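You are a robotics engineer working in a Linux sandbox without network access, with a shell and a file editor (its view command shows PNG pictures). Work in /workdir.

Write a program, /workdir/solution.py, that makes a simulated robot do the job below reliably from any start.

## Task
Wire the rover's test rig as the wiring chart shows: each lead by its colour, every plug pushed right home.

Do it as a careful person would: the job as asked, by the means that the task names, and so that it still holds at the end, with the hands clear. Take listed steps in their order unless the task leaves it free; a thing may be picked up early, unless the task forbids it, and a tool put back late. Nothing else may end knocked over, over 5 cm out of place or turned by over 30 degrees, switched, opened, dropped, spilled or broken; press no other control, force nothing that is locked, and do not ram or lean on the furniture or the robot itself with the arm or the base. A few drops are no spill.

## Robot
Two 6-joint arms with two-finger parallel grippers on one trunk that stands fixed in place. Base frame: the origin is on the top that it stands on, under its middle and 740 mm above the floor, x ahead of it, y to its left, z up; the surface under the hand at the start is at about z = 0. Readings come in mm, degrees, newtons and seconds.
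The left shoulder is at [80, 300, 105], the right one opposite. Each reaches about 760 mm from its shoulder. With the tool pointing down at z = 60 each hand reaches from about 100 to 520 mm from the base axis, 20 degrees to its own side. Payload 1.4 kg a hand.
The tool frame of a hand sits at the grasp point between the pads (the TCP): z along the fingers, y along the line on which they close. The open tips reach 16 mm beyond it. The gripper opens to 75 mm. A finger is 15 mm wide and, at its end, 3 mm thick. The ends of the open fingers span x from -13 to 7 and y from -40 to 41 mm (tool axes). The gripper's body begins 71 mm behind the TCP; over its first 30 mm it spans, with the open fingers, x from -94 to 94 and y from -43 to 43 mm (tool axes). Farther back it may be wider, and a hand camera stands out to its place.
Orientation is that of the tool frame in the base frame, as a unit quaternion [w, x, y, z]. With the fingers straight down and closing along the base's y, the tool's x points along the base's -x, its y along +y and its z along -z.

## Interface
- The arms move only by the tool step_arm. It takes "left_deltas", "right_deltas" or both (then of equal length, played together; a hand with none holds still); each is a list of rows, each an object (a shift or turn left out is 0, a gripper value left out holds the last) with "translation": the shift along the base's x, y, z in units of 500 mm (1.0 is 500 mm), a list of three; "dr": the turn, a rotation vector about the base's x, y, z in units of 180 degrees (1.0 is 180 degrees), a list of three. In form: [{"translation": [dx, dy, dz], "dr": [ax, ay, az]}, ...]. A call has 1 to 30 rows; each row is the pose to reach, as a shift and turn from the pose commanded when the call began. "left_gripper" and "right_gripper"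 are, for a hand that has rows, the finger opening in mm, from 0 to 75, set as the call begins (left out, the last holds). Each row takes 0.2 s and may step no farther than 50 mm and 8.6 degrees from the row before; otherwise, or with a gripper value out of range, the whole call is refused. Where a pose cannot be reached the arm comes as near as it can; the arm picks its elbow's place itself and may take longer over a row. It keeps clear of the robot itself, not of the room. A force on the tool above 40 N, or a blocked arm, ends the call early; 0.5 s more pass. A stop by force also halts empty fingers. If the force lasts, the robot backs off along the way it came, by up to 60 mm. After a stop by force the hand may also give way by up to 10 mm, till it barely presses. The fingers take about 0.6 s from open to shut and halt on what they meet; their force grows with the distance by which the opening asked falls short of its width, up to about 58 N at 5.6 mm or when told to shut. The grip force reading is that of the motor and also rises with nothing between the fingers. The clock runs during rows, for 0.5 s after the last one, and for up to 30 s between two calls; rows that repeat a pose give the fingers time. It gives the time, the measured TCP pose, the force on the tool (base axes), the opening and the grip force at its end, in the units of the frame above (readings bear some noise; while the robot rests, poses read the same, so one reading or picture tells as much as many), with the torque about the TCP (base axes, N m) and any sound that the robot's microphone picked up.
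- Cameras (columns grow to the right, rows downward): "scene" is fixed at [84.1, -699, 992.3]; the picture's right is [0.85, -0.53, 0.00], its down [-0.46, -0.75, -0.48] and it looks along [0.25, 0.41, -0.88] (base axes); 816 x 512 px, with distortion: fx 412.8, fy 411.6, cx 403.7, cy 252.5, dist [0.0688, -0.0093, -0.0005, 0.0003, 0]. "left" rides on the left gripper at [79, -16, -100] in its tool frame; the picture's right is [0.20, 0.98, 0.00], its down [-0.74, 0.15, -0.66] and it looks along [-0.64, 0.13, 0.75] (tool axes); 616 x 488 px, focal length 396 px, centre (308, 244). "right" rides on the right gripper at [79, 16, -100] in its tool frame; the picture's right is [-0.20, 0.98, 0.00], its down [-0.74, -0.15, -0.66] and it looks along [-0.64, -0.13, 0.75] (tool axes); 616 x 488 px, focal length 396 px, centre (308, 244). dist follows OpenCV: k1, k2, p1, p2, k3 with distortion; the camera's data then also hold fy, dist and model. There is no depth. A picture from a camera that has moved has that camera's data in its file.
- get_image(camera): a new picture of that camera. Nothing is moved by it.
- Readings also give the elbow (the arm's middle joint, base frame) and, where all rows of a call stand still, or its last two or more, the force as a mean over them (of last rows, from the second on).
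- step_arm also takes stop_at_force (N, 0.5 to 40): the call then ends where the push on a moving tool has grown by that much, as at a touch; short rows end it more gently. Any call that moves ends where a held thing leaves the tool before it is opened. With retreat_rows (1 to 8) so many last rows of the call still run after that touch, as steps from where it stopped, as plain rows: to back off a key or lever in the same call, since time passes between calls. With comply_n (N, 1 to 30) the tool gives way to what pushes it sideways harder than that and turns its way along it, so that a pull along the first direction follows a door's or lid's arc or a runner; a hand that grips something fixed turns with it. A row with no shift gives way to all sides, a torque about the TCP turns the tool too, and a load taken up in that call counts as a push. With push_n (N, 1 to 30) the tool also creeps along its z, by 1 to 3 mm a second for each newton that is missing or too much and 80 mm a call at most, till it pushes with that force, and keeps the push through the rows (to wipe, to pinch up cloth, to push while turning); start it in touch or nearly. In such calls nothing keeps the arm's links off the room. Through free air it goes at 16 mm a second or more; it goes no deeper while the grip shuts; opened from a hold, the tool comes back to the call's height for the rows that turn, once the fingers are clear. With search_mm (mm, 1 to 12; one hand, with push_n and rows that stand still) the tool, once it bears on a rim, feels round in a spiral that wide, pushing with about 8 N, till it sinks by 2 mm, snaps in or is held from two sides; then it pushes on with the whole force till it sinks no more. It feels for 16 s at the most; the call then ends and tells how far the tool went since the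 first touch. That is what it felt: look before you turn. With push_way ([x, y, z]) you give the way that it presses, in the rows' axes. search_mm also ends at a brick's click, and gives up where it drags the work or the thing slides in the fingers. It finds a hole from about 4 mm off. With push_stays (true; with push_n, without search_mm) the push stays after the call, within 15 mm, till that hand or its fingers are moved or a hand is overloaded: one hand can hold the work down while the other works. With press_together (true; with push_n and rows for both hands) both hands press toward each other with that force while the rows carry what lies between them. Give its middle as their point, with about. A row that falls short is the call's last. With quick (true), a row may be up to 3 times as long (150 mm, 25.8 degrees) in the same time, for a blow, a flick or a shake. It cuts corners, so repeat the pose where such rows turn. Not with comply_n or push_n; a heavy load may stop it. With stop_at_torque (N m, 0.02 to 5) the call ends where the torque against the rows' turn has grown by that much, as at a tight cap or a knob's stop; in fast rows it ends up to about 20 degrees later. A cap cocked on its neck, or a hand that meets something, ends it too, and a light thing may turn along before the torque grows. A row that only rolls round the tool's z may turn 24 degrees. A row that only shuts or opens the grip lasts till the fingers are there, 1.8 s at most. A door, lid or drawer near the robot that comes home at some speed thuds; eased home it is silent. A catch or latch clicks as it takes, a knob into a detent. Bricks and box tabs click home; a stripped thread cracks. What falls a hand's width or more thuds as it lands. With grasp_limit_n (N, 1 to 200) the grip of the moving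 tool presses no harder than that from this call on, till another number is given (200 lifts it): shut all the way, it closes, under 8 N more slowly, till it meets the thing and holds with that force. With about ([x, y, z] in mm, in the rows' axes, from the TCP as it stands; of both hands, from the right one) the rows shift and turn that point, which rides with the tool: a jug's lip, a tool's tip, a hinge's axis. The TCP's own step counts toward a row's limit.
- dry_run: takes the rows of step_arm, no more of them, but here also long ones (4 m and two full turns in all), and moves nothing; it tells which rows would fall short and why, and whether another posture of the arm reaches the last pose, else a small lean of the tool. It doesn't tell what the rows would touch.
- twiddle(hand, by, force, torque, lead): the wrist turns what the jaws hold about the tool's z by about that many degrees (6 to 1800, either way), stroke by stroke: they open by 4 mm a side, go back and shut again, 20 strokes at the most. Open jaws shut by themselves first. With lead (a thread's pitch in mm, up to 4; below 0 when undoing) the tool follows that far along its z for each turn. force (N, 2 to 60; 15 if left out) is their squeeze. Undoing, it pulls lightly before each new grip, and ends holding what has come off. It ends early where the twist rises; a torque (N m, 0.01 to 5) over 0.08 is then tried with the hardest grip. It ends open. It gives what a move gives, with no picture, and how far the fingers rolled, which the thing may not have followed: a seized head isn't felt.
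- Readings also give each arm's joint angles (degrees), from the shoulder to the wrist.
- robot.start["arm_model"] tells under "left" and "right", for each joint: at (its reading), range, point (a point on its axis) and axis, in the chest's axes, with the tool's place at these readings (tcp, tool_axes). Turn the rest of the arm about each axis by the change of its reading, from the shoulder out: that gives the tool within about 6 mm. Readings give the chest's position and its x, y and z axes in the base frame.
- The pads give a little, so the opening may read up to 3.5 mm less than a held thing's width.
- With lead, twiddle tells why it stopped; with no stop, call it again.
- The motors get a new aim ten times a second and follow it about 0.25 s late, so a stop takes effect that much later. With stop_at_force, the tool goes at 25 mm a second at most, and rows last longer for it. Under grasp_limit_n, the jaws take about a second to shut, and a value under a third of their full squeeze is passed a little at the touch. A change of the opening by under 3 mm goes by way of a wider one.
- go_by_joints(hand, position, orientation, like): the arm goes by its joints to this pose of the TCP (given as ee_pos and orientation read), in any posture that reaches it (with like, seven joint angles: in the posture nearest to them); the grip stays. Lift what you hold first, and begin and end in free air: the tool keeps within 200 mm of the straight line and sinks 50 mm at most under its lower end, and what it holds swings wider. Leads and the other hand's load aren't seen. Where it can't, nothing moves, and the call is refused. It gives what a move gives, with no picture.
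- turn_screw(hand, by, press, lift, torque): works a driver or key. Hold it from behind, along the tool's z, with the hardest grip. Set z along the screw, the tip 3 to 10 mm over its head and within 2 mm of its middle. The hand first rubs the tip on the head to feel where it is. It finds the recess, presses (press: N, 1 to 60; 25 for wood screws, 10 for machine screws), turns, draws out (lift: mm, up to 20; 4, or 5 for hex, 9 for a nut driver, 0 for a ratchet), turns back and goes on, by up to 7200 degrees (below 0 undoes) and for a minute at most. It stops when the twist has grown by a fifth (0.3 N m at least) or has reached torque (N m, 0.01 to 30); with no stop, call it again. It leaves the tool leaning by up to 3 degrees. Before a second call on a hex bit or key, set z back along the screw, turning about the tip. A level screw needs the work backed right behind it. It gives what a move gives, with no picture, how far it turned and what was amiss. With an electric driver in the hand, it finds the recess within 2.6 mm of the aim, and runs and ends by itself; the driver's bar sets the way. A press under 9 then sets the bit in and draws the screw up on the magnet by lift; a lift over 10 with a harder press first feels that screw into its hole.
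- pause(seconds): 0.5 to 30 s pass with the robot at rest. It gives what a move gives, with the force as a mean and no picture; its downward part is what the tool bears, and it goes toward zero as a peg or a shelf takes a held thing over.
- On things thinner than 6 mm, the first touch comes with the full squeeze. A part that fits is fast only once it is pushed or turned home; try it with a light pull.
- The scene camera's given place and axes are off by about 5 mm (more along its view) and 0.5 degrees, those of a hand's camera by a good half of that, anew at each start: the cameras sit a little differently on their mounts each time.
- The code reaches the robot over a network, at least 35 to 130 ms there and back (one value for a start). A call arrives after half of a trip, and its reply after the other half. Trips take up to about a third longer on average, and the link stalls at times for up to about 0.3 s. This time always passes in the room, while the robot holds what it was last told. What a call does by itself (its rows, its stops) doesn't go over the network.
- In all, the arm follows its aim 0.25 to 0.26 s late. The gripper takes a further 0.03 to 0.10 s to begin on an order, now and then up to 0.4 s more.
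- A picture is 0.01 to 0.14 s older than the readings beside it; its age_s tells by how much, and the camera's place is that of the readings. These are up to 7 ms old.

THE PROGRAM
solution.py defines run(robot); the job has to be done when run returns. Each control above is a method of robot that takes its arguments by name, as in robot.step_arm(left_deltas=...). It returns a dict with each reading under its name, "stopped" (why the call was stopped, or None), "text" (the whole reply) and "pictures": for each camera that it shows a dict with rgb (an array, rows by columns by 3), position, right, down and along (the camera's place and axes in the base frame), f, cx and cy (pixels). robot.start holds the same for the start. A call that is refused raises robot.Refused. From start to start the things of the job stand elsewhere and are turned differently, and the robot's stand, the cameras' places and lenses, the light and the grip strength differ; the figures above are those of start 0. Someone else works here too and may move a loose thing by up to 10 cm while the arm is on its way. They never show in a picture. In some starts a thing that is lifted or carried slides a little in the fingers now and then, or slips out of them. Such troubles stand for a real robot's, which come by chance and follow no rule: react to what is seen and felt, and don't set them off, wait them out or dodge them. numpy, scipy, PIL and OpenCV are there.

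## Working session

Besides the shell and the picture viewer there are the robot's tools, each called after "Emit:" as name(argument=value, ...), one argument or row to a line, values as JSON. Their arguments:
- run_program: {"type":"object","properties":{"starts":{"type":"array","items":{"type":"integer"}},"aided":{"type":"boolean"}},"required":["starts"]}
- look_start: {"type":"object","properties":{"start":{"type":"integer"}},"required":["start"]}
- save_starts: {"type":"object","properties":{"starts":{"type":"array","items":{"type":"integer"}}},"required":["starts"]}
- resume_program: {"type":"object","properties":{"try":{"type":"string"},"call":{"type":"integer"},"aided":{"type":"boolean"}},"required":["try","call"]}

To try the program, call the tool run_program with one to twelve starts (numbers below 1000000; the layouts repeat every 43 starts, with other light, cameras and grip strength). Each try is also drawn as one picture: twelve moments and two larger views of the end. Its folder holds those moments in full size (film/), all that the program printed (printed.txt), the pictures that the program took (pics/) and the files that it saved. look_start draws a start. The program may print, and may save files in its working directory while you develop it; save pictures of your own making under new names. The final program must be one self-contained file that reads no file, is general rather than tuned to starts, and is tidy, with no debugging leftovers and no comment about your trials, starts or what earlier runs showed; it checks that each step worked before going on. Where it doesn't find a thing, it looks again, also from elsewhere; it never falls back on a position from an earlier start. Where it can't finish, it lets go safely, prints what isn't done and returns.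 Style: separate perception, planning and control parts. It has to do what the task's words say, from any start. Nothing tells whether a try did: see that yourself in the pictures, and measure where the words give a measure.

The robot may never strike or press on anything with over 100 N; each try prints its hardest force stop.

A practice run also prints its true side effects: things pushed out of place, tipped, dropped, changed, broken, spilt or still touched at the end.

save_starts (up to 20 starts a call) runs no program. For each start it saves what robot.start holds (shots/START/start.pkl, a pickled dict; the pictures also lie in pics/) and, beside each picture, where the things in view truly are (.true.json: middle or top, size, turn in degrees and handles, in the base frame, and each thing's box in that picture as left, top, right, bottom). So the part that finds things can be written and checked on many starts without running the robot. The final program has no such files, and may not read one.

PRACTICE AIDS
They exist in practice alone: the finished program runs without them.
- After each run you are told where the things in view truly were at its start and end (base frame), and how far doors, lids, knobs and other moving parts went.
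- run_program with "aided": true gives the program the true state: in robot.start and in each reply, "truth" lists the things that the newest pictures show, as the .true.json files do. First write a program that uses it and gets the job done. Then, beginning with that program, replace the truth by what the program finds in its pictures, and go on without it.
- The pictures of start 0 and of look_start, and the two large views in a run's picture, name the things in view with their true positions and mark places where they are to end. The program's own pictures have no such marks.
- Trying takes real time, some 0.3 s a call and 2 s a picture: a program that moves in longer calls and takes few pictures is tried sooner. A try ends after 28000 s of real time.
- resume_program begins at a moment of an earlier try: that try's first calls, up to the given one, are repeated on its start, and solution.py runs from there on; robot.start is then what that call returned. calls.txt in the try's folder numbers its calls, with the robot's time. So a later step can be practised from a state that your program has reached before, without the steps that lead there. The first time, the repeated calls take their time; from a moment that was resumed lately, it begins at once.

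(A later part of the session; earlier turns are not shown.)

View /workdir/v/m.png

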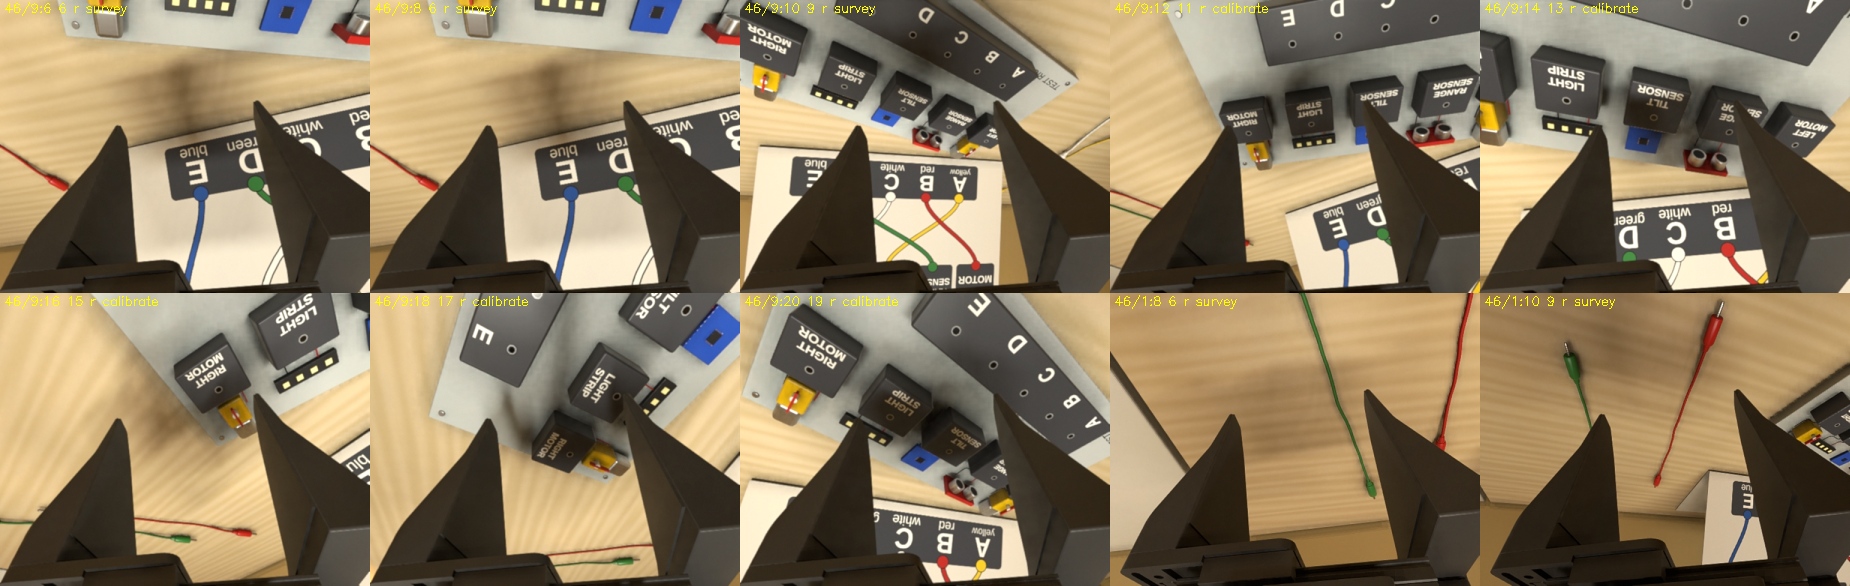

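```bash
cd /workdir && cat dev/ly2.py; python3 dev/ly2.py 046 | cut -c1-200; sed -n '/^\[498\]/,/^\[530\]/p' runs/046_start6/log.txt | grep -v press | cut -c1-170; sed -n '/^\[461\]/,/^\[584\]/p' runs/046_start28/log.txt | grep -v -E "press|aim" | cut -c1-170
```

```text
import glob,re,numpy as np,sys
NAMES=("A","B","C","D","E","LEFT MOTOR","RANGE SENSOR","TILT SENSOR","LIGHT STRIP","RIGHT MOTOR")
S=np.array([[(i-2)*p,r] for p,r in((36,0),(66,82)) for i in range(5)],float)
hd=lambda v:np.degrees(np.arctan2(v[1],v[0])); wrap=lambda a:(a+180)%360-180; P=lambda s:np.array([float(x) for x in s.split()]); rows=[]
for run in sorted(glob.glob(f'runs/{sys.argv[1]}_*')):
    lay=None
    for l in open(run+'/log.txt'):
        m=re.search(r'\] rig \[.*\] (-?\d+)',l)
        if m: ry=float(m[1])
        m=re.search(r'> lay_out \w+ L\(([A-Z ]+) end \[(.*?)\] land \[(.*?)\]\) (\d+)',l)
        if m: lay=dict(k=NAMES.index(m[1]),end=P(m[2]),land=P(m[3]),h=int(m[4]),ok=False,face=None)
        m=re.search(r'swivel S\(\[(.*?)\]',l)
        if m and lay: lay['face']=P(m[1])[:2].round().astype(int)
        if 'PUSH True' in l and lay: lay['ok']=True
        if '**' in l: lay=None
        m=re.search(r'search \[(\w+)\[.*?rig\[(.*?)\] y(-?\d+) d(-?\d+)',l)
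        if m and lay and lay['ok']:
            a=S[lay['k']]; p=P(m[2]); w=1 if lay['end'][0]>0 else -1
            rows.append((lay['k'],lay['h'],run[10-1:],'land %4.0f plan %4.0f got %4.0f dist %3.0f yaw-dir %4.0f dip %2s'%(*[w*wrap(hd(x-a)-(0 if w>0 else 180)) for x in(lay['land'],lay['end'],p)],np.linalg.norm(p-a),w*wrap(float(m[3])-ry-hd(p-a)),m[4]),'face',lay['face'])); lay=None
for r in sorted(rows,key=lambda r:r[:2]): print(*r)
0 255 start22 land   11 plan   -0 got  -15 dist 127 yaw-dir   65 dip 33 face None
0 255 start6 land   17 plan    6 got    2 dist 197 yaw-dir   34 dip 13 face None
0 335 start1 land   11 plan   -1 got    8 dist 210 yaw-dir   40 dip 19 face [-150  -41]
0 335 start13 land   16 plan    5 got    5 dist 191 yaw-dir   34 dip  7 face [-140   54]
0 335 start15 land   41 plan   32 got   47 dist 181 yaw-dir   32 dip 10 face [-170   10]
0 335 start16 land   18 plan    7 got   11 dist 195 yaw-dir   40 dip -1 face [-150  -41]
0 335 start19 land   13 plan    2 got    6 dist 182 yaw-dir   42 dip 11 face [-150  -41]
0 335 start21 land   37 plan   27 got   16 dist 148 yaw-dir   63 dip 18 face [-54 -28]
0 335 start22 land   18 plan    6 got    7 dist 194 yaw-dir   40 dip 14 face [-150  -41]
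0 335 start28 land   18 plan    7 got   11 dist 212 yaw-dir   31 dip 14 face [-150  -41]
0 335 start29 land   14 plan    3 got    5 dist 166 yaw-dir   53 dip 13 face [-170   10]
0 335 start37 land   25 plan   14 got    9 dist 191 yaw-dir   35 dip  7 face [-150  -41]
0 335 start6 land   27 plan   16 got   43 dist 159 yaw-dir   49 dip  6 face [-170   10]
0 335 start9 land    3 plan   -9 got  -18 dist 180 yaw-dir   39 dip 23 face [-150  -41]
1 255 start21 land   37 plan   27 got    3 dist 148 yaw-dir   53 dip 18 face None
1 255 start22 land   15 plan    3 got   -6 dist 142 yaw-dir   56 dip 25 face None
1 335 start21 land   37 plan   27 got    4 dist 147 yaw-dir   59 dip 21 face [-36 -28]
2 255 start28 land  -10 plan  -22 got  -21 dist 207 yaw-dir   30 dip  5 face None
2 335 start13 land  -14 plan  -25 got  -22 dist 219 yaw-dir   21 dip 10 face [-120  -41]
2 335 start15 land  -22 plan  -33 got  -31 dist 191 yaw-dir   51 dip  9 face [ 72 -28]
2 335 start16 land  -22 plan  -33 got  -27 dist 217 yaw-dir   24 dip 17 face [-36 -28]
2 335 start19 land  -17 plan  -28 got  -23 dist 199 yaw-dir   42 dip 18 face [-36 -28]
2 335 start22 land  -18 plan  -30 got  -25 dist 209 yaw-dir   36 dip 19 face [-36 -28]
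2 335 start28 land  -10 plan  -21 got  -69 dist 232 yaw-dir  -11 dip 19 face [ 72 -28]
2 335 start29 land  -15 plan  -26 got  -31 dist 163 yaw-dir   65 dip 11 face [ 72 -28]
2 335 start37 land   -5 plan  -17 got  -24 dist 174 yaw-dir   55 dip 10 face [135 -41]
2 335 start6 land  -19 plan  -30 got  -35 dist 232 yaw-dir   11 dip 17 face [ 72 -28]
2 335 start9 land  -16 plan  -27 got  -24 dist 159 yaw-dir   40 dip 11 face [-36 -28]
3 335 start1 land   19 plan    8 got    5 dist 180 yaw-dir   37 dip  9 face [120 -41]
3 335 start13 land   24 plan   13 got   12 dist 185 yaw-dir   37 dip  5 face [150 -41]
3 335 start15 land   18 plan    7 got    9 dist 169 yaw-dir   34 dip  9 face [135 -41]
3 335 start16 land   22 plan   11 got    6 dist 201 yaw-dir   40 dip 17 face [ 54 -28]
3 335 start19 land  -27 plan  -37 got  -29 dist 208 yaw-dir   37 dip 19 face [  0 -28]
3 335 start21 land   23 plan   12 got    4 dist 163 yaw-dir   50 dip 54 face [ 18 -28]
3 335 start22 land   18 plan    7 got   10 dist 190 yaw-dir   37 dip  6 face [ 54 -28]
3 335 start28 land   11 plan   -0 got    3 dist 174 yaw-dir   44 dip 11 face [120 -41]
3 335 start29 land   15 plan    4 got   -0 dist 154 yaw-dir   38 dip 14 face [135 -41]
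3 335 start37 land   15 plan    3 got    9 dist 206 yaw-dir   30 dip 17 face [135 -41]
3 335 start6 land   11 plan   -0 got    6 dist 182 yaw-dir   39 dip  9 face [135 -41]
3 335 start9 land   27 plan   17 got    1 dist 143 yaw-dir   68 dip -2 face [  0 -28]
4 255 start6 land   31 plan   20 got   31 dist 212 yaw-dir    1 dip  1 face None
4 335 start1 land   53 plan   45 got   37 dist 143 yaw-dir  173 dip 44 face [135 -41]
4 335 start13 land   14 plan    2 got   -2 dist 185 yaw-dir   51 dip  4 face [150 -41]
4 335 start15 land   18 plan    7 got    9 dist 171 yaw-dir   32 dip  1 face [135 -41]
4 335 start16 land   22 plan   11 got    1 dist 175 yaw-dir   37 dip 28 face [170  10]
4 335 start19 land   37 plan   27 got   17 dist 176 yaw-dir   26 dip 55 face [170  10]
4 335 start21 land   13 plan    2 got  -11 dist 160 yaw-dir   35 dip 55 face [170  10]
4 335 start29 land   15 plan    4 got   11 dist 180 yaw-dir    8 dip  6 face [120 -41]
4 335 start37 land   13 plan    2 got    4 dist 182 yaw-dir   39 dip  6 face [150 -41]
5 255 start15 land   32 plan   21 got   12 dist 158 yaw-dir   40 dip  9 face None
5 255 start21 land   87 plan   86 got   86 dist 146 yaw-dir   -1 dip 24 face None
5 255 start22 land  -34 plan  -44 got  -59 dist 204 yaw-dir  -41 dip  7 face None
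5 335 start1 land    8 plan   -4 got  -10 dist 178 yaw-dir   48 dip  4 face [-150  -41]
5 335 start13 land  -14 plan  -25 got  -26 dist 219 yaw-dir   19 dip 11 face [-150  -41]
5 335 start16 land  -32 plan  -42 got  -30 dist 229 yaw-dir   29 dip 12 face [-150  -41]
5 335 start19 land   -7 plan  -19 got  -23 dist 213 yaw-dir   35 dip 18 face [-150  -41]
5 335 start22 land   -8 plan  -20 got  -23 dist 215 yaw-dir   30 dip 18 face [-135  -41]
5 335 start28 land  -10 plan  -22 got  -22 dist 218 yaw-dir   26 dip 16 face [-150  -41]
5 335 start29 land   -5 plan  -17 got  -25 dist 222 yaw-dir   31 dip 18 face [-170  -20]
5 335 start37 land  -15 plan  -26 got  -24 dist 223 yaw-dir   20 dip  7 face [-150  -41]
5 335 start6 land  -11 plan  -23 got  -13 dist 213 yaw-dir   32 dip 19 face [-170  -20]
8 335 start1 land   12 plan    1 got  -21 dist 197 yaw-dir   34 dip -8 face [ 54 -28]
8 335 start21 land   -6 plan  -18 got  -23 dist 215 yaw-dir   36 dip 18 face [170  10]
9 255 start1 land   42 plan   33 got   36 dist 140 yaw-dir   22 dip  7 face None
[498] TURN green 120.0 twist -37 yaws [18.0, 64.0] z (76.0, 98.0) | y83 g76 rig moved [0.1 1.5] -0.0 t760 w1538 c41
[499]    ! left hand out of reach, approached as far as the arm can: row 1 (row 1: joint 4 at its end (1 is at the shoulder); short by 3.0 mm and 2.0 degrees)
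[500] ** Trying again: the left arm was stopped: out of reach. t762 w1541 c42
[502] rig [251.9 162.2   0. ] -81
[502] search [white[266. 551.   5.] rig[-381.   74.] y161 d0 s0.95 white[547. 454.   6.] rig[-242.  337.] y-19 d0 s0.84]
[502] > pick left white[547. 454.   6.] rig[-242.  337.] y-19 d0 s0.84 G(left t28 away)
[516]   < pick [white[548. 450.   9.] rig[-239.  337.] y-20 d-1 s0.71 G(left t28 away)] 1s
[516] > lay_out left L(C end [ 173. -101.] land [260. -89.]) 335
[519]   swivel S([ 72.  -28.   18.5] y9 a-61 t35)
[542]    sits True slant 13.8 s 12.7 x 11.9 y -0.5 sc 0.91
[544]     approach slant 13.9 s 12.9 x 11.8 y -0.5 sc 0.93 turn 0
[555]      aim [-1.8 -0.3] h 8.0 lean 1.6 lag 1.4 miss [ 5.4 -1.2  0. ] slant 14.8 s 14.4 x 10.5 y -0.3 sc 0.90 3 lean 1.1
[573]      aim [-1.3  1.7] h 4.3 lean 0.9 lag 1.5 miss [ 1.7  2.7 -2.1] slant 14.7 s 14.3 x 10.6 y -0.3 sc 0.93 3 lean 1.0
[591]      aim [-1.5  1.5] h 3.8 lean 0.9 lower True -1.6
[594]    ! heard: snap
[596]     PUSH True white C slant 14.7 s 14.3 x 10.6 y -0.3 sc 0.93 t918 w1976 c48
[599]     gap C white 0.25 true y0.0 y0.0 w0.0 g0.0 g1.0
[602] search [white[148. -44.  11.] rig[ 189. -134.] y-105 d17 s0.85]
[602] > pick left white[148. -44.  11.] rig[ 189. -134.] y-105 d17 s0.85 G(left t22 away)
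[615]   < pick [white[149. -46.  14.] rig[ 191. -134.] y-106 d16 s0.96 G(left t14 away)] 1s
[615]   swivel S([ 72.  -28.   18.5] y9 a-60 t35)
[640]    sits True slant 14.7 s 13.5 x 10.0 y -0.4 sc 0.87
[642]     approach slant 14.9 s 13.7 x 9.9 y -0.4 sc 0.92 turn 0
[654]      aim [-0.5  1.8] h 8.7 lean 1.1 lag 2.1 miss [ 8.  -2.4  0. ] slant 15.8 s 15.2 x 8.4 y -0.1 sc 0.93 3 lean 1.0
[664]      aim [-0.2 -0.1] h 2.8 lean 0.7 lower True -0.7
[667]    ! heard: snap
[670]     PUSH True white LIGHT STRIP slant 15.8 s 15.2 x 8.4 y -0.1 sc 0.93 t1027 w2260 c56
[673]     gap LIGHT STRIP white 0.0 true y0.0 y0.0 w0.0 w0.0 g0.0 g1.0
[674] TWIST white 49 twist 108 yaws [140.0, -93.0] z (128.0, 164.0) | y73 w128 g67
[694]     gap C white 0.0 true y0.0 y0.0 w0.0 w0.0 g0.0 g1.0
[695] TURN white 50.0 twist 158 yaws [140.0, -44.0] z (73.0, 100.0) | y69 w73 g63 rig moved [ 0. -0.] -0.0 t1069 w2400 c58
[695] search [red[ 397. -204.    2.] rig[385.  87.] y-30 d0 s0.95 red[ 114. -174.    4.] rig[ 312. -188.] y-161 d0 s0.79]
[695] > pick right red[ 397. -204.    2.] rig[385.  87.] y-30 d0 s0.95 G(right t7 away)
[708]   < pick [red[ 394. -202.    6.] rig[382.  84.] y-29 d-0 s0.92 G(right t7 away)] 1s
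[708] > lay_down right red[ 394. -202.    6.] rig[382.  84.] y-29 d-0 s0.92 G(right t7 away) red[367. -52.   6.] rig[230.  80.] y20 d-0 s0.00
[713] search [red[367. -52.   6.] rig[230.  80.] y20 d-0 s0.00 red[ 114. -174.    4.] rig[ 312. -188.] y-161 d0 s0.79]
[713] > pick left red[367. -52.   6.] rig[230.  80.] y20 d-0 s0.00 G(left t28 away)
[727]   < pick [red[368. -51.   4.] rig[230.  81.] y19 d-1 s0.77 G(left t28 away)] 1s
[727] > lay_out left L(LEFT MOTOR end [-316.    4.] land [-402.   29.]) 335
[730]   swivel S([-170.  -20.    0.] y-66 a-63 t35)
[752]    sits True slant 14.5 s 12.1 x 11.0 y -0.3 sc 0.79
[754]     approach slant 15.8 s 13.6 x 9.9 y -0.1 sc 0.82 turn 0
[765]      aim [-0.9 -0.4] h 8.3 lean 1.5 lag 1.6 miss [ 6.5 -0.7  0. ] slant 16.2 s 14.1 x 9.4 y -0.0 sc 0.83 3 lean 0.6
[777]      aim [0.2 0. ] h 5.0 lean 0.5 lower True -0.6
[780]    ! heard: snap
[782]     PUSH True red LEFT MOTOR slant 16.2 s 14.1 x 9.4 y -0.0 sc 0.83 t1209 w2688 c63
[785]     gap LEFT MOTOR red -0.5 true y0.0 y0.0 r0.0 w0.0 w0.0 g0.0 g1.0
[788] search [red[235. 505.   9.] rig[-340.   35.] y80 d19 s0.85]
[788] > pick left red[235. 505.   9.] rig[-340.   35.] y80 d19 s0.85 G(left t14 away)
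[802]   < pick [red[234. 506.   9.] rig[-341.   35.] y80 d19 s0.69 G(left t22 away)] 1s
[802]   swivel S([-170.  -20.    0.] y-66 a-49 t35)
[823]    sits True slant 2.2 s 11.9 x 8.1 y -0.5 sc 0.83
[825]     approach slant 2.1 s 11.0 x 8.8 y -0.6 sc 0.86 turn -0
[837]      aim [-2.  -0.3] h 8.5 lean 1.8 lag 1.8 miss [ 6.1 -2.1  0. ] slant 3.0 s 13.3 x 7.4 y -0.3 sc 0.80 3 lean 0.8
[856]      aim [-1.  -0.1] h 4.6 lean 1.0 lower True -0.6
[860]    ! heard: snap
[862]     PUSH True red B slant 3.0 s 13.3 x 7.4 y -0.3 sc 0.80 t1333 w3027 c69
[865]     gap B red 2.0 true y0.0 y0.0 r4.0 r0.0 w0.0 w0.0 g1.0
[866] > push_again left red 1
[881]     gap B red 1.0 true y0.0 y0.0 r3.0 r0.0 w0.0 w0.0 g0.0 g1.0
[882]   < push_again 1.00 1s
[882] TWIST red 356 twist -109 yaws [102.0, -96.0] z (54.0, 89.0) | y67 r54 w73 g61
[882] > push_again left red 5
[897]     gap LEFT MOTOR red -0.75 true y0.0 y0.0 r3.0 r0.0 w0.0 w0.0 g0.0 g1.0
[898]   < push_again -0.75 2s
[898] search [blue[257. 725.   3.] rig[-554.   92.] y160 d0 s0.84 blue[543. 637.   2.] rig[-423.  361.] y-18 d0 s0.79]
[898] > pick left blue[257. 725.   3.] rig[-554.   92.] y160 d0 s0.84 G(left t0 toward)
[912]   < pick [blue[258. 722.   7.] rig[-551.   92.] y161 d0 s0.89 G(left t7 toward)] 1s
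[912] > lay_down left blue[258. 722.   7.] rig[-551.   92.] y161 d0 s0.89 G(left t7 toward) blue[172. 611.   6.] rig[-455.  -10.] y180 d-0 s0.00
[917] search [blue[172. 611.   6.] rig[-455.  -10.] y180 d-0 s0.00 blue[463. 632.   3.] rig[-430.  281.] y4 d1 s0.00]
[917] > pick left blue[463. 632.   3.] rig[-430.  281.] y4 d1 s0.00 G(left t28 away)
[928]   < pick [blue[469. 638.   1.] rig[-436.  288.] y12 d3 s0.56 G(left t28 away)] 1s
[928] > lay_out left L(E end [272.  -2.] land [342.  53.]) 335
[931]   swivel S([150. -41.   0.] y9 a-59 t35)
[953]    sits True slant -3.5 s 6.5 x 8.7 y -0.5 sc 0.76
[955]     approach slant -3.3 s 5.9 x 9.1 y -0.7 sc 0.73 turn 0
[964]      aim [-0.5 -0.4] h 6.7 lean 1.2 lag 2.0 miss [ 5.8 -5.2  0. ] slant -3.8 s 7.9 x 8.3 y -0.5 sc 0.76 3 lean 1.0
[972]      aim [-0.1 -0. ] h 5.5 lean 2.2 lower True -0.0
[975]    ! heard: snap
[978]     PUSH True blue E slant -3.8 s 7.9 x 8.3 y -0.5 sc 0.76 t1512 w3529 c78
[981]     gap E blue 0.5 true y0.0 y0.0 r3.0 r0.0 w0.0 w0.0 g0.0 g1.0 b0.0
[996] search []
[996] > lay_out_anew blue 4
[996] > unplug left blue 4
[1012]    ! heard: pop
[1013]   < unplug blue[ 1.  0. 10.] rig[ 120. -276.] y0 d-78 s1.00 1s
[1013] > lay_out left L(E end [260.  69.] land [309. 140.]) 255
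[1018]     approach slant 11.9 s 14.1 x 4.7 y -0.3 sc 0.56 turn -15
[1032]      aim [-1.   0.6] h 7.8 lean 1.2 lag 2.5 miss [ 5.  -3.7  0. ] slant 12.8 s 16.2 x 2.7 y -0.1 sc 0.55 2 lean 1.5
[1049]      aim [-0.3  1.7] h 1.6 lean 1.4 lag 2.1 miss [ 3.9 -1.   0. ] slant 13.1 s 16.8 x 2.1 y 0.0 sc 0.48 3 lean 1.9
[1067]      aim [-1.2  1.7] h 3.1 lean 1.3 lower True -0.3
[1074]     PUSH True blue E slant 13.1 s 16.9 x 2.1 y 0.0 sc 0.43 t1664 w4018 c87
[1077]     gap E blue 2.0 true y0.0 y0.0 r3.0 r0.0 w0.0 w0.0 g0.0 g1.0 b3.0
[1078] > push_again left blue 4
[1093]    ! heard: snap
[1098]     gap E blue -0.5 true y0.0 y0.0 r3.0 r0.0 w0.0 w0.0 g0.0 g1.0 b0.0
[1099]   < push_again -0.50 1s
[1101] search [blue[402. -68.   3.] rig[253. 110.] y-49 d1 s0.81]
[1101] > pick left blue[402. -68.   3.] rig[253. 110.] y-49 d1 s0.81 G(left t28 away)
[1114]   < pick [blue[404. -65.   7.] rig[250. 111.] y-48 d2 s0.88 G(left t22 away)] 1s
[1114]   swivel S([150. -41.   0.] y9 a-66 t35)
[1134]    sits True slant 7.1 s 18.8 x 6.8 y 0.1 sc 0.80
[1136]     approach slant 6.9 s 17.1 x 8.0 y -0.1 sc 0.87 turn 0
[1151]      aim [-0.8 -0.1] h 8.0 lean 1.2 lag 3.0 miss [ 7.2 -0.8  0. ] slant 7.5 s 18.6 x 7.0 y 0.0 sc 0.86 3 lean 0.6
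[1169]      aim [-0.9  1.4] h 1.8 lean 1.0 lower True -0.0
[1172]    ! heard: snap
[1175]     PUSH True blue RIGHT MOTOR slant 7.5 s 18.6 x 7.0 y 0.0 sc 0.86 t1812 w4387 c94
[1178]     gap RIGHT MOTOR blue 1.0 true y0.0 y0.0 r3.0 r0.0 w0.0 w0.0 g0.0 g1.0 b0.0 b0.0
[1179] > push_again left blue 9
[1199]     gap RIGHT MOTOR blue -0.25 true y0.0 y0.0 r3.0 r0.0 w0.0 w0.0 g0.0 g1.0 b0.0 b0.0
[1200]   < push_again -0.25 1s
[1200] TWIST blue 1 twist 107 yaws [139.0, -89.0] z (81.0, 118.0) | y67 r54 w64 g61 b81
[1200] > push_again left blue 4
[1219]     gap E blue 0.0 true y0.0 y0.0 r3.0 r0.0 w0.0 w0.0 g0.0 g1.0 b0.0 b0.0
[1220]   < push_again 0 1s
[1230] AUDIT {0: -0.25, 7: 0.25, 3: 1.5, 6: 0.25, 2: 0.75, 8: 0.75, 5: -0.25, 1: 2.75, 4: 0.25, 9: -0.25} true y0.0 y0.0 r3.0 r0.0 w0.0 w0.0 g0.0 g1.0 b0.0 b0.0 t1894 w45
[1230] > push_again left red 1
[1247]     gap B red 0.0 true y0.0 y0.0 r2.0 r0.0 w0.0 w0.0 g0.0 g1.0 b0.0 b0.0
[1248]   < push_again 0 1s
[1258] AUDIT {0: -0.25, 7: 0.25, 3: 1.5, 6: 0.25, 2: 0.75, 8: 1.0, 5: -0.25, 1: 1.75, 4: 0.25, 9: -0.25} true y0.0 y0.0 r2.0 r0.0 w0.0 w0.0 g0.0 g1.0 b0.0 b0.0 t1936 w464
[1258] > push_again left white 8
[1278]     gap LIGHT STRIP white -0.75 true y0.0 y0.0 r3.0 r0.0 w0.0 w0.0 g0.0 g1.0 b0.0 b0.0
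[1279]   < push_again -0.75 2s
[1289] AUDIT {0: -0.25, 7: 0.0, 3: 0.25, 6: 0.25, 2: 0.75, 8: 0.75, 5: -0.25, 1: 2.0, 4: 0.25, 9: 0.0} true y0.0 y0.0 r3.0 r0.0 w0.0 w0.0 g0.0 g1.0 b0.0 b0.0 t1984 w4764 
[1289] ** Not done, since dev cap. Still to be wired: none. t1984 w4764 c110
[461]   < pick [white[494. 594.   8.] rig[-404.  162.] y14 d-0 s0.94 G(left t28 away)] 1s
[461] > lay_out left L(C end [186. -73.] land [271. -46.]) 335
[464]   swivel S([ 72.  -28.   18.5] y-10 a-61 t35)
[491]    sits True slant 15.2 s 13.0 x 12.1 y -0.3 sc 0.97
[493]     approach slant 14.9 s 12.8 x 12.3 y -0.3 sc 0.96 turn 0
[517]    ! heard: snap
[520]     PUSH True white C slant 16.0 s 14.6 x 10.7 y -0.0 sc 0.95 t776 w1503 c45
[523]     gap C white -0.25 true y1.0 y1.0 w0.0 g0.0 g0.0
[534] search [white[ 34. 183.   9.] rig[  82. -217.] y178 d19 s0.91]
[534] > pick left white[ 34. 183.   9.] rig[  82. -217.] y178 d19 s0.91 G(left t7 away)
[537]    ! left hand out of reach, approached as far as the arm can: row 2 (row 2: the arm would meet the robot's body; short by 4.0 mm and 5.0 degrees)
[538]   SETBACK in pick the left arm was stopped: out of reach
[538] ** Trying again: the left arm was stopped: out of reach. t806 w1552 c55
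[540] rig [261.9 225.6   0. ] -100
[550] search [white[ 33. 184.  13.] rig[  81. -218.] y179 d23 s0.91]
[550] > pick left white[ 33. 184.  13.] rig[  81. -218.] y179 d23 s0.91 G(left t7 away)
[553]    ! left hand out of reach, approached as far as the arm can: row 2 (row 2: the arm would meet the robot's body; short by 4.0 mm and 4.0 degrees)
[554]   SETBACK in pick the left arm was stopped: out of reach
[554] ** Trying again: the left arm was stopped: out of reach. t835 w1594 c63
[556] rig [261.8 225.6   0. ] -100
[566] search [white[ 33. 183.  12.] rig[  82. -218.] y176 d14 s0.77]
[566] > rearrange white[ 33. 183.  12.] rig[  82. -218.] y176 d14 s0.77 2
[566] > pick left white[ 33. 183.  12.] rig[  82. -218.] y176 d14 s0.77 G(left t7 away)
[569]    ! left hand out of reach, approached as far as the arm can: row 2 (row 2: the arm would meet the robot's body; short by 5.0 mm and 9.0 degrees)
[570]   SETBACK in pick the left arm was stopped: out of reach
[570]   SETBACK in rearrange the left arm was stopped: out of reach
[570] ** Trying again: the left arm was stopped: out of reach. t865 w1639 c72
[572] rig [261.8 225.5   0. ] -100
[584] search []
```

```bash
cd /workdir && f(){ echo "== $1"; sed -n "/^\[$2\]/,/^\[$3\]/p" runs/$1/log.txt | grep -v -E "press" | sed -e 's/  */ /g' | cut -c1-140; }; f 046_start15 635 650; f 044_start13 1486 1514; f 044_start15 1190 1250; f 044_start22 1297 1323; f 046_start16 1193 1208; cat src/34_plugs.py | sed -n 1,70p; sed -n '/^def gap_evidence/,$p' src/35_held.py
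```

```text
== 046_start15
[635] < unplug white[ 1. 0. 10.] rig[ 72. -286.] y0 d-78 s1.00 1s
[635] > sweep -90
[637] approach slant 8.4 s 15.8 x 1.1 y 0.4 sc 0.37 turn -15
[650] SETBACK in reseat the white plug sits badly in the fingers
== 044_start13
[1486] < unplug white[ 1. 0. 10.] rig[-273. -225.] y0 d-78 s1.00 1s
[1486] > sweep 90
[1488] approach slant 10.1 s 15.1 x 0.2 y 0.2 sc 0.62 turn -0
[1497] swept 90
[1499] approach slant 10.2 s 15.2 x 0.1 y 0.2 sc 0.62 turn -0
[1512] aim [-1.6 -1.3] h 8.7 lean 1.1 lag 1.9 miss [ 2.9 -5.8 0. ] slant -13.5 s 17.1 x 4.0 y -0.6 sc 0.52 1 lean 22.4
[1514] SETBACK in reseat the white plug sits badly in the fingers
== 044_start15
[1190] < unplug green[ 1. 0. 10.] rig[ 73. -285.] y0 d-78 s1.00 1s
[1190] > sweep 90
[1192] approach slant 11.4 s 13.3 x 2.0 y -0.1 sc 0.59 turn -0
[1202] swept 90
[1204] approach slant 22.6 s 19.0 x -6.8 y 1.1 sc 0.64 turn -0
[1220] aim [-0.3 -1.5] h 8.4 lean 1.8 lag 1.4 miss [4.8 9.2 0. ] slant 22.1 s 14.4 x -0.7 y 0.4 sc 0.52 3 lean 1.8
[1234] aim [-0.3 -0.3] h 7.1 lean 1.6 lag 1.6 miss [-0.6 -4. 1.7] slant 13.9 s 15.7 x -0.4 y 0.2 sc 0.57 3 lean 7.7
[1238] approach slant 11.3 s 13.4 x 1.8 y -0.1 sc 0.58 turn -0
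[1248] aim [-0.7 -0.9] h 6.1 lean 1.3 lag 1.6 miss None slant 55.6 s 18.1 x 11.3 y 1.0 sc 0.43 3 lean 40.1
[1250] SETBACK in reseat the green plug sits badly in the fingers
== 044_start22
[1297] < unplug white[ 1. 0. 10.] rig[-152. -322.] y0 d-78 s1.00 1s
[1297] > sweep 30
[1299] approach slant 10.8 s 12.6 x 2.6 y 0.4 sc 0.67 turn 0
[1310] swept 30
[1312] approach slant 11.5 s 14.2 x 1.1 y 0.3 sc 0.69 turn 15
[1321] aim [-1. -0.5] h 7.1 lean 1.4 lag 1.6 miss [ 7.7 -5.4 0. ] slant -12.7 s 16.4 x 4.7 y -0.4 sc 0.45 3 lean 23.4
[1323] SETBACK in reseat the white plug sits badly in the fingers
== 046_start16
[1193] AUDIT {0: -0.25, 7: 0.25, 3: -0.25, 6: 0.0, 2: 3.25, 8: 0.5, 5: 0.25, 1: -0.25, 4: -0.25, 9: 0.0} true y0.0 y0.0 r0.0 r0.0 w4.0 w0.0 
[1193] > reseat white 2
[1193] > unplug right white 2
[1207] ! stopped stopped in row 2 (right hand): the force on the tool passed its limit at 40 N (the readings are from after the stop); the c
[1208] SETBACK in unplug the right arm was stopped: stopped in row 2 (right hand): the force on the tool passed its limit at 40 N (the readi
# ======================================================================================
# Perception: loose plugs
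# ======================================================================================
# Places on a plug are told by their distance behind the body's front face.

COLOURS = ("red", "green", "blue", "yellow", "white")
PIN_LENGTH, PIN_RADIUS, BODY_RADIUS = 14, 1.75, 6
GRIP_SPOT = 16
# Stretches of a plug's outline: place, radius, and angle round from where the pin shows.
STRETCHES = [[(s, r, way * 90) for s, r in stretch] for way in (-1, 1) for stretch in (
    ((2, 6), (9, 6), (16, 6), (23, 6)), ((30.5, 3.3), (34, 2.8), (39, 1.65), (44, 1.65)))]
OUTLINE = np.vstack(STRETCHES + [[(0.3, 6, angle) for angle in (-50, -32, 32, 50)]])
# The blend of logarithms of red, green and blue in which a colour stands out by about one.
BLENDS = {"red": (2.5, -2.5, 0), "green": (-3, 3, 0), "blue": (-2, 0, 2), "yellow": (0.5, 2, -2.5), "white": (0, 0, 4)}


@dataclass(eq=False)
class Plug:
    """Where a plug is to be gripped, and the way its pin points."""
    colour: str
    middle: np.ndarray
    axis: np.ndarray
    score: float = 0.

    def point(self, behind):
        return self.middle + np.multiply.outer(GRIP_SPOT - np.asarray(behind, float), self.axis)

    @property
    def tip(self):
        return self.point(-PIN_LENGTH)

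    @property
    def yaw(self):
        return heading(self.axis)

    @property
    def dip(self):
        return float(np.degrees(np.arcsin(np.clip(-self.axis[2], -1, 1))))


def plug_axis(yaw, dip):
    return np.stack([cos(yaw) * cos(dip), sin(yaw) * cos(dip), -sin(dip)], axis=-1)


def resting_height(dip):
    """How high the grip spot is of a plug that rests on its body or on its pin."""
    on_body = BODY_RADIUS * cos(dip) + np.maximum(GRIP_SPOT * sin(dip), (GRIP_SPOT - 25) * sin(dip))
    return np.maximum(on_body, PIN_RADIUS + (GRIP_SPOT + PIN_LENGTH - PIN_RADIUS) * sin(dip))


def ramp(values, low, high):
    return np.clip((values - low) / (high - low), 0, 1)


def surroundings(view):
    """The picture with small things and the gripper painted over."""
    small, clear = (cv2.resize(image, None, fx=0.25, fy=0.25, interpolation=cv2.INTER_AREA)
                    for image in (view.rgb, view.clear))
    hidden = cv2.dilate((clear < 1).astype(np.uint8), np.ones((3, 3)))
    filled = cv2.inpaint(small.astype(np.uint8), hidden, 3, cv2.INPAINT_TELEA)
    return cv2.resize(cv2.medianBlur(filled, 19), view.grey.shape[::-1]).astype(np.float32)


def colour_map(view, colour):
    """How surely each pixel shows this colour. White is a narrow thing, of no other colour, that is bright in blue."""
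    if not view.maps:
        red, green, blue = view.light.transpose(2, 0, 1)
        ground_red, _, ground_blue = np.log(surroundings(view) + 6).transpose(2, 0, 1)
        shade = np.clip(ground_red - ground_blue - 0.55, 0, 0.45)
        warm, cool = red - 0.3 * shade - green, blue + 0.7 * shade - green
def gap_evidence(view, colour, hole):
    """How well a picture shows a plug that stands proud of its socket by each of the GAPS.

    Edges count twice where they are of the plug's own colour, and no other lead lies before them.
    """
    places = np.array(list(product((-0.5, 0, 0.5), GAPS)))
    middles = hole + np.outer(places[:, 0], view.tool.R[:, 1]) + np.outer(places[:, 1] + GRIP_SPOT, UP)
    pixels, normals = edge_pixels(view, view.tool.local(middles), np.tile(-view.tool.R[2], (len(places), 1)))

    def at(image, outward=0.):
        return read(image, pixels + outward * normals)

    others = np.max([colour_map(view, other) for other in COLOURS if other not in (colour, "white")], axis=0)
    own = at(1 - others if colour == "white" else colour_map(view, colour), -2) * (1 - at(others, 2))
    blend = view.light @ np.float32(BLENDS[colour])
    outline = own * np.tanh(2 * np.maximum(at(blend, -1) - at(blend, 1), 0))
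    crease = own * ramp(np.linalg.norm(at(view.light, -0.8) - at(view.light, 0.8), axis=-1), 0.05, 0.35)
    plain = 0.7 * ramp(edge_strength([view], pixels, normals, 0.8), 5, 40)
    behind, _, angle, kind = EDGES.T
    front, rear = behind == FRONT_RIM, (behind > FRONT_RIM) & (kind == RIM)
    parts = ((outline + plain, front), (crease, rear & (np.abs(angle) < 90)), (outline, rear & (np.abs(angle) > 90)),
             (outline / 2 + plain, behind > FRONT_RIM))
    scores = sum((seen * at(view.clear))[:, edges].mean(axis=1) for seen, edges in parts)
    return scores.reshape(-1, len(GAPS)).max(axis=0)


def standing_gap(evidence):
    """How far a plug stands proud of its socket, by the evidence of some pictures; None if it is not made out."""
    shown = [scores for scores in evidence if scores.max() > 1.5]
    return float(GAPS[np.argmax(np.sum(shown, axis=0))]) if shown else None
```

```bash
cd /workdir && wc -l src/*.py && cat src/80_job.py
```

```text
   130 src/10_geometry.py
    74 src/20_kinematics.py
   109 src/30_view.py
   187 src/32_rig.py
   156 src/34_plugs.py
   123 src/35_held.py
    57 src/36_chart.py
   156 src/50_room.py
   331 src/52_planner.py
   199 src/60_arm.py
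   205 src/70_scout.py
   229 src/72_hands.py
   217 src/74_insert.py
   274 src/80_job.py
  2447 total
# ======================================================================================
# The job
# ======================================================================================

class Job:
    """Wires one lead after another. After a setback it frees the hands, looks again and goes on."""

    STEPS_PER_LEAD, CHECKS = 16, 10
    HARMLESS_TWIST = 45
    SWEEPS = (90, -90, 30, -150, 150, -30)       # the ways in which a socket is swept, on the rig

    def __init__(self, robot):
        self.link = Link(robot)
        calibration = Calibration()
        calibration.guess_rig(Pose(vec(270, 0, 0), rot_z(-90)))
        self.arms = {side: Arm(self.link, side, calibration) for side in SIDES}
        self.room = Room(calibration)
        self.planner = Planner(self.room)
        self.scout = Scout(self.arms, self.room, self.planner)
        self.handler = Handler(self.scout)
        self.wiring, self.layouts, self.in_hand = None, {}, None
        self.hints = {colour: [] for colour in COLOURS}
        self.steps = dict.fromkeys(COLOURS, 0)
        self.misses = dict.fromkeys(COLOURS, 0)
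        self.sweeps = [0] * len(SOCKETS)
        self.pushed_again, self.pops_explained = set(), 0

    @property
    def worker(self):
        return self.scout.worker

    def unfinished(self):
        """The leads that are not wired yet, in the order of work: one that is begun, then from the middle out."""
        def rank(colour):
            return (self.steps[colour] // 8, self.room.anchor(colour) is None,
                    abs(SOCKETS[max(self.wiring[colour]), 0]))
        return sorted((colour for colour, sockets in self.wiring.items()
                       if any(self.room.seated.get(socket) != colour for socket in sockets)), key=rank)

    def run(self):
        self.survey()
        for _ in range(self.CHECKS):
            self.wire()
            if self.check():
                break
        else:
            raise GiveUp("not every plug was seen to be right home")
        if self.unfinished():
            raise GiveUp("there were too many setbacks")

    def survey(self):
        self.scout.measure_cameras()
        self.scout.find_rig()
        self.scout.calibrate()
        self.wiring = self.scout.read_chart()
        self.scout.calibrate_helper()
        self.scout.search(COLOURS, self.scout.table_spots())

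    def wire(self):
        while self.unfinished() and self.steps[self.unfinished()[0]] < self.STEPS_PER_LEAD:
            colour = self.unfinished()[0]
            self.steps[colour] += 1
            try:
                if self.room.anchor(colour) is None:
                    self.first_end(colour)
                else:
                    self.second_end(colour)
            except Setback as setback:
                self.recover(colour, setback)

    def check(self):
        """Look at the seated plugs and see to the doubtful ones; tell whether there were none.

        Each lead's first plug is pushed again, since the lead has tugged at it, and after a stray pop all are.
        """
        stray_pop, self.pops_explained = self.link.count("pop") > self.pops_explained, self.link.count("pop")
        sound = True
        for socket, gap in self.scout.seated_gaps().items():
            colour = self.room.seated[socket]
            doubtful = gap is None or gap > LOOSE_GAP or socket == self.room.anchor(colour)
            try:
                if stray_pop or (doubtful and socket not in self.pushed_again):
                    sound = False
                    self.push_again(colour, socket)
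                elif gap is not None and gap > BLOCKED_GAP:
                    self.reseat(colour, socket)
                    return False
            except Setback as setback:
                self.recover(colour, setback)
                return False
        return sound

    def first_end(self, colour):
        """Seat one end of a loose lead, or bring the lead within the worker's reach."""
        self.scout.search([colour], self.hints[colour] + self.scout.table_spots())
        ends = self.room.plugs[colour]
        if not ends:
            self.room.troubles[colour] = []
            raise Setback(f"the {colour} lead was not found")
        choices = [(grasp, end) for end in ends for grasp in [self.work_grasp(end)] if grasp]
        if not choices:
            return self.relay(colour, ends)
        grasp, end = min(choices, key=lambda choice: choice[0].cost + 2 * self.room.trouble(choice[1])
                         + max(0, 30 - self.room.crowding(colour, choice[1].middle)) / 10)
        layout = self.plan_layout(colour, self.wiring[colour])
        slant = self.take(end, grasp)
        self.handler.lay_out(self.worker, layout, HANG_HEIGHT)
        self.seat(self.swivel(colour, layout.socket, slant))

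    def second_end(self, colour):
        """Seat the free end of a lead; if it cannot be taken as it lies, lay it or the whole lead down anew."""
        anchor, layout = self.room.anchor(colour), self.layout_of(colour)
        self.scout.search([colour], self.scout.tether_spots(anchor, layout.free_end.middle), 240)
        ends = self.room.plugs[colour]
        can_swivel = self.planner.swivel(self.worker.side, PICK_SLANTS[0], layout, True) is not None
        if not ends or not can_swivel or self.misses[colour] >= 4:
            return self.lay_out_anew(colour, anchor)
        grasp = self.work_grasp(ends[0])
        if grasp is None:
            return self.rearrange(ends[0], anchor)
        socket, lying = next(socket for socket in self.wiring[colour] if socket != anchor), ends[0].middle
        slant = self.take(ends[0], grasp)
        self.seat(self.swivel(colour, socket, slant))
        self.untwist(colour, self.planner.twist(anchor, lying, socket, self.worker.pose.R))
        if anchor not in self.pushed_again:
            self.push_again(colour, anchor)

    def untwist(self, colour, twist):
        """Turn a wired lead's plug in the hub till the lead stands up: a twisted one falls over the free sockets."""
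        socket = self.wiring[colour][0]
        while abs(twist) > self.HARMLESS_TWIST and self.room.free_near(self.wiring[colour]):
            stroke = self.planner.stroke(self.worker.side, socket, twist)
            if stroke is None:
                return
            self.handler.turn(self.worker, colour, socket, *stroke)
            self.pushed_again.add(socket)
            twist -= stroke[1]

    def push_again(self, colour, socket):
        self.handler.push_again(self.worker, colour, socket)
        self.pushed_again.add(socket)

    def work_grasp(self, plug):
        return self.planner.grasp(self.worker.side, plug, True) if self.room.trouble(plug) < 2 else None

    def relay(self, colour, ends):
        plan = self.planner.relay(self.worker.side, ends)
        if plan is None:
            for end in ends:
                self.room.note_trouble(end)
            raise Setback(f"neither arm reaches the {colour} lead")
        end, grasp, laid, dragged = plan
        self.handler.lay_down(self.arms[grasp.side], *self.pick(end, grasp), laid)
        self.room.plugs[colour] = [laid] + ([dragged] if dragged else [other for other in ends if other is not end])

    def rearrange(self, end, anchor):
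        plan = self.planner.rearrangement(self.worker.side, end, anchor)
        if plan is None:
            return self.lay_out_anew(end.colour, anchor)
        grasp, layout = plan
        self.misses[end.colour] += 2
        self.handler.lay_down(self.arms[grasp.side], *self.pick(end, grasp), layout.free_end)
        self.layouts[end.colour], self.room.plugs[end.colour] = layout, []

    def lay_out_anew(self, colour, anchor):
        self.misses[colour], self.room.troubles[colour] = 0, self.room.troubles[colour][-2:]
        self.room.note_trouble(self.layouts[colour].free_end)
        layout = self.plan_layout(colour, self.wiring[colour])
        held = self.unplug(colour, anchor)
        self.handler.lay_out(self.worker, layout, UPRIGHT_HANG_HEIGHT)
        self.seat(Insertion(self.handler, self.worker, colour, layout.socket, held))

    def plan_layout(self, colour, sockets):
        layout = self.planner.layout(self.worker.side, colour, sockets)
        if layout is None:
            raise Setback(f"there is no room to lay the {colour} lead out")
        self.layouts[colour] = layout
        return layout

    def layout_of(self, colour):
        """A lead's layout; a new one if the lead has come to hang from its other socket."""
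        anchor = self.room.anchor(colour)
        if anchor is None or anchor == self.layouts[colour].socket:
            return self.layouts[colour]
        return self.plan_layout(colour, [anchor])

    def pick(self, plug, grasp):
        try:
            return self.handler.pick(self.arms[grasp.side], plug, grasp)
        except Setback:
            self.room.note_trouble(plug)
            raise

    def take(self, plug, grasp):
        """Pick a plug up for work; give its slant in the hand."""
        plug, grasp = self.pick(plug, grasp)
        self.in_hand, self.room.plugs[plug.colour] = plug.colour, []
        return grasp.slant(plug)

    def unplug(self, colour, socket):
        self.pops_explained += 1
        held = self.handler.unplug(self.worker, colour, socket)
        self.in_hand, self.room.plugs[colour] = colour, []
        return held

    def swivel(self, colour, socket, slant):
        """Swivel the held plug till it sits well in the fingers; give the insertion that is to follow."""
        for _ in range(3):
            self.handler.swivel(self.worker, slant, self.layouts[colour])
            insertion = Insertion(self.handler, self.worker, colour, socket)
            insertion.look()
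            slant = slant_of(insertion.held) if insertion.held.score > 0.55 else -45
            if insertion.plug_sits_well() or slant > WORK_SLANTS[0] or (slant > -45 and grip_spot(insertion.held) < 8):
                break
        return insertion

    def seat(self, insertion):
        """Push the held plug home and let go of it."""
        colour, socket = insertion.colour, insertion.socket
        insertion.run()
        self.room.seated[socket], self.in_hand, self.misses[colour] = colour, None, 0
        self.pushed_again -= set(self.wiring[colour])
        if not self.handler.leave_home(self.worker, colour, socket) and self.sweeps[socket] < 2:
            self.reseat(colour, socket)

    def reseat(self, colour, socket):
        """Put a plug that rests on a lead in anew, after sweeping that aside, each time another way."""
        insertion = Insertion(self.handler, self.worker, colour, socket, self.unplug(colour, socket))
        self.sweeps[socket] += 1
        insertion.sweep(self.SWEEPS[(self.sweeps[socket] - 1) % len(self.SWEEPS)])
        self.seat(insertion)

    def recover(self, colour, setback):
        print(f"Trying again: {setback}.")
        self.misses[colour] += 1
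        if isinstance(setback, Snag):
            self.in_hand = None
        self.free_hands()
        lowest = min((arm.pose.p for arm in self.arms.values()), key=lambda place: place[2])
        self.hints[colour] = [vec(lowest[0], lowest[1], BODY_RADIUS)]
        if colour in self.layouts:
            self.hints[colour].append(self.layouts[colour].free_end.middle)
        self.room.plugs[colour] = []
        self.scout.find_rig_again()

    def free_hands(self):
        """Put down what a hand still holds, and raise the open hands."""
        colour, self.in_hand = self.in_hand, None
        for arm in self.arms.values():
            with suppress(Setback):
                if colour is not None and arm is self.worker and arm.holds_plug:
                    arm.grip_firmly()
                    self.handler.lift(arm, 100)
                    self.handler.put_down(arm, self.layout_of(colour))
            with suppress(Setback):
                if arm.opening < SOCKET_OPENING + 3 or arm.pose.p[2] < 60:
                    self.handler.let_go(arm)

    def finish(self):
        self.free_hands()
        for arm in self.arms.values():
            with suppress(Setback):
                self.scout.park(arm)


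def run(robot):
    job = Job(robot)
    try:
        job.run()
        print("Every lead is wired as the chart shows.")
    except (GiveUp, Setback) as reason:
        left = COLOURS if job.wiring is None else job.unfinished()
        print(f"Not done, since {reason}. Still to be wired: {', '.join(left) or 'none'}.")
    job.finish()
```

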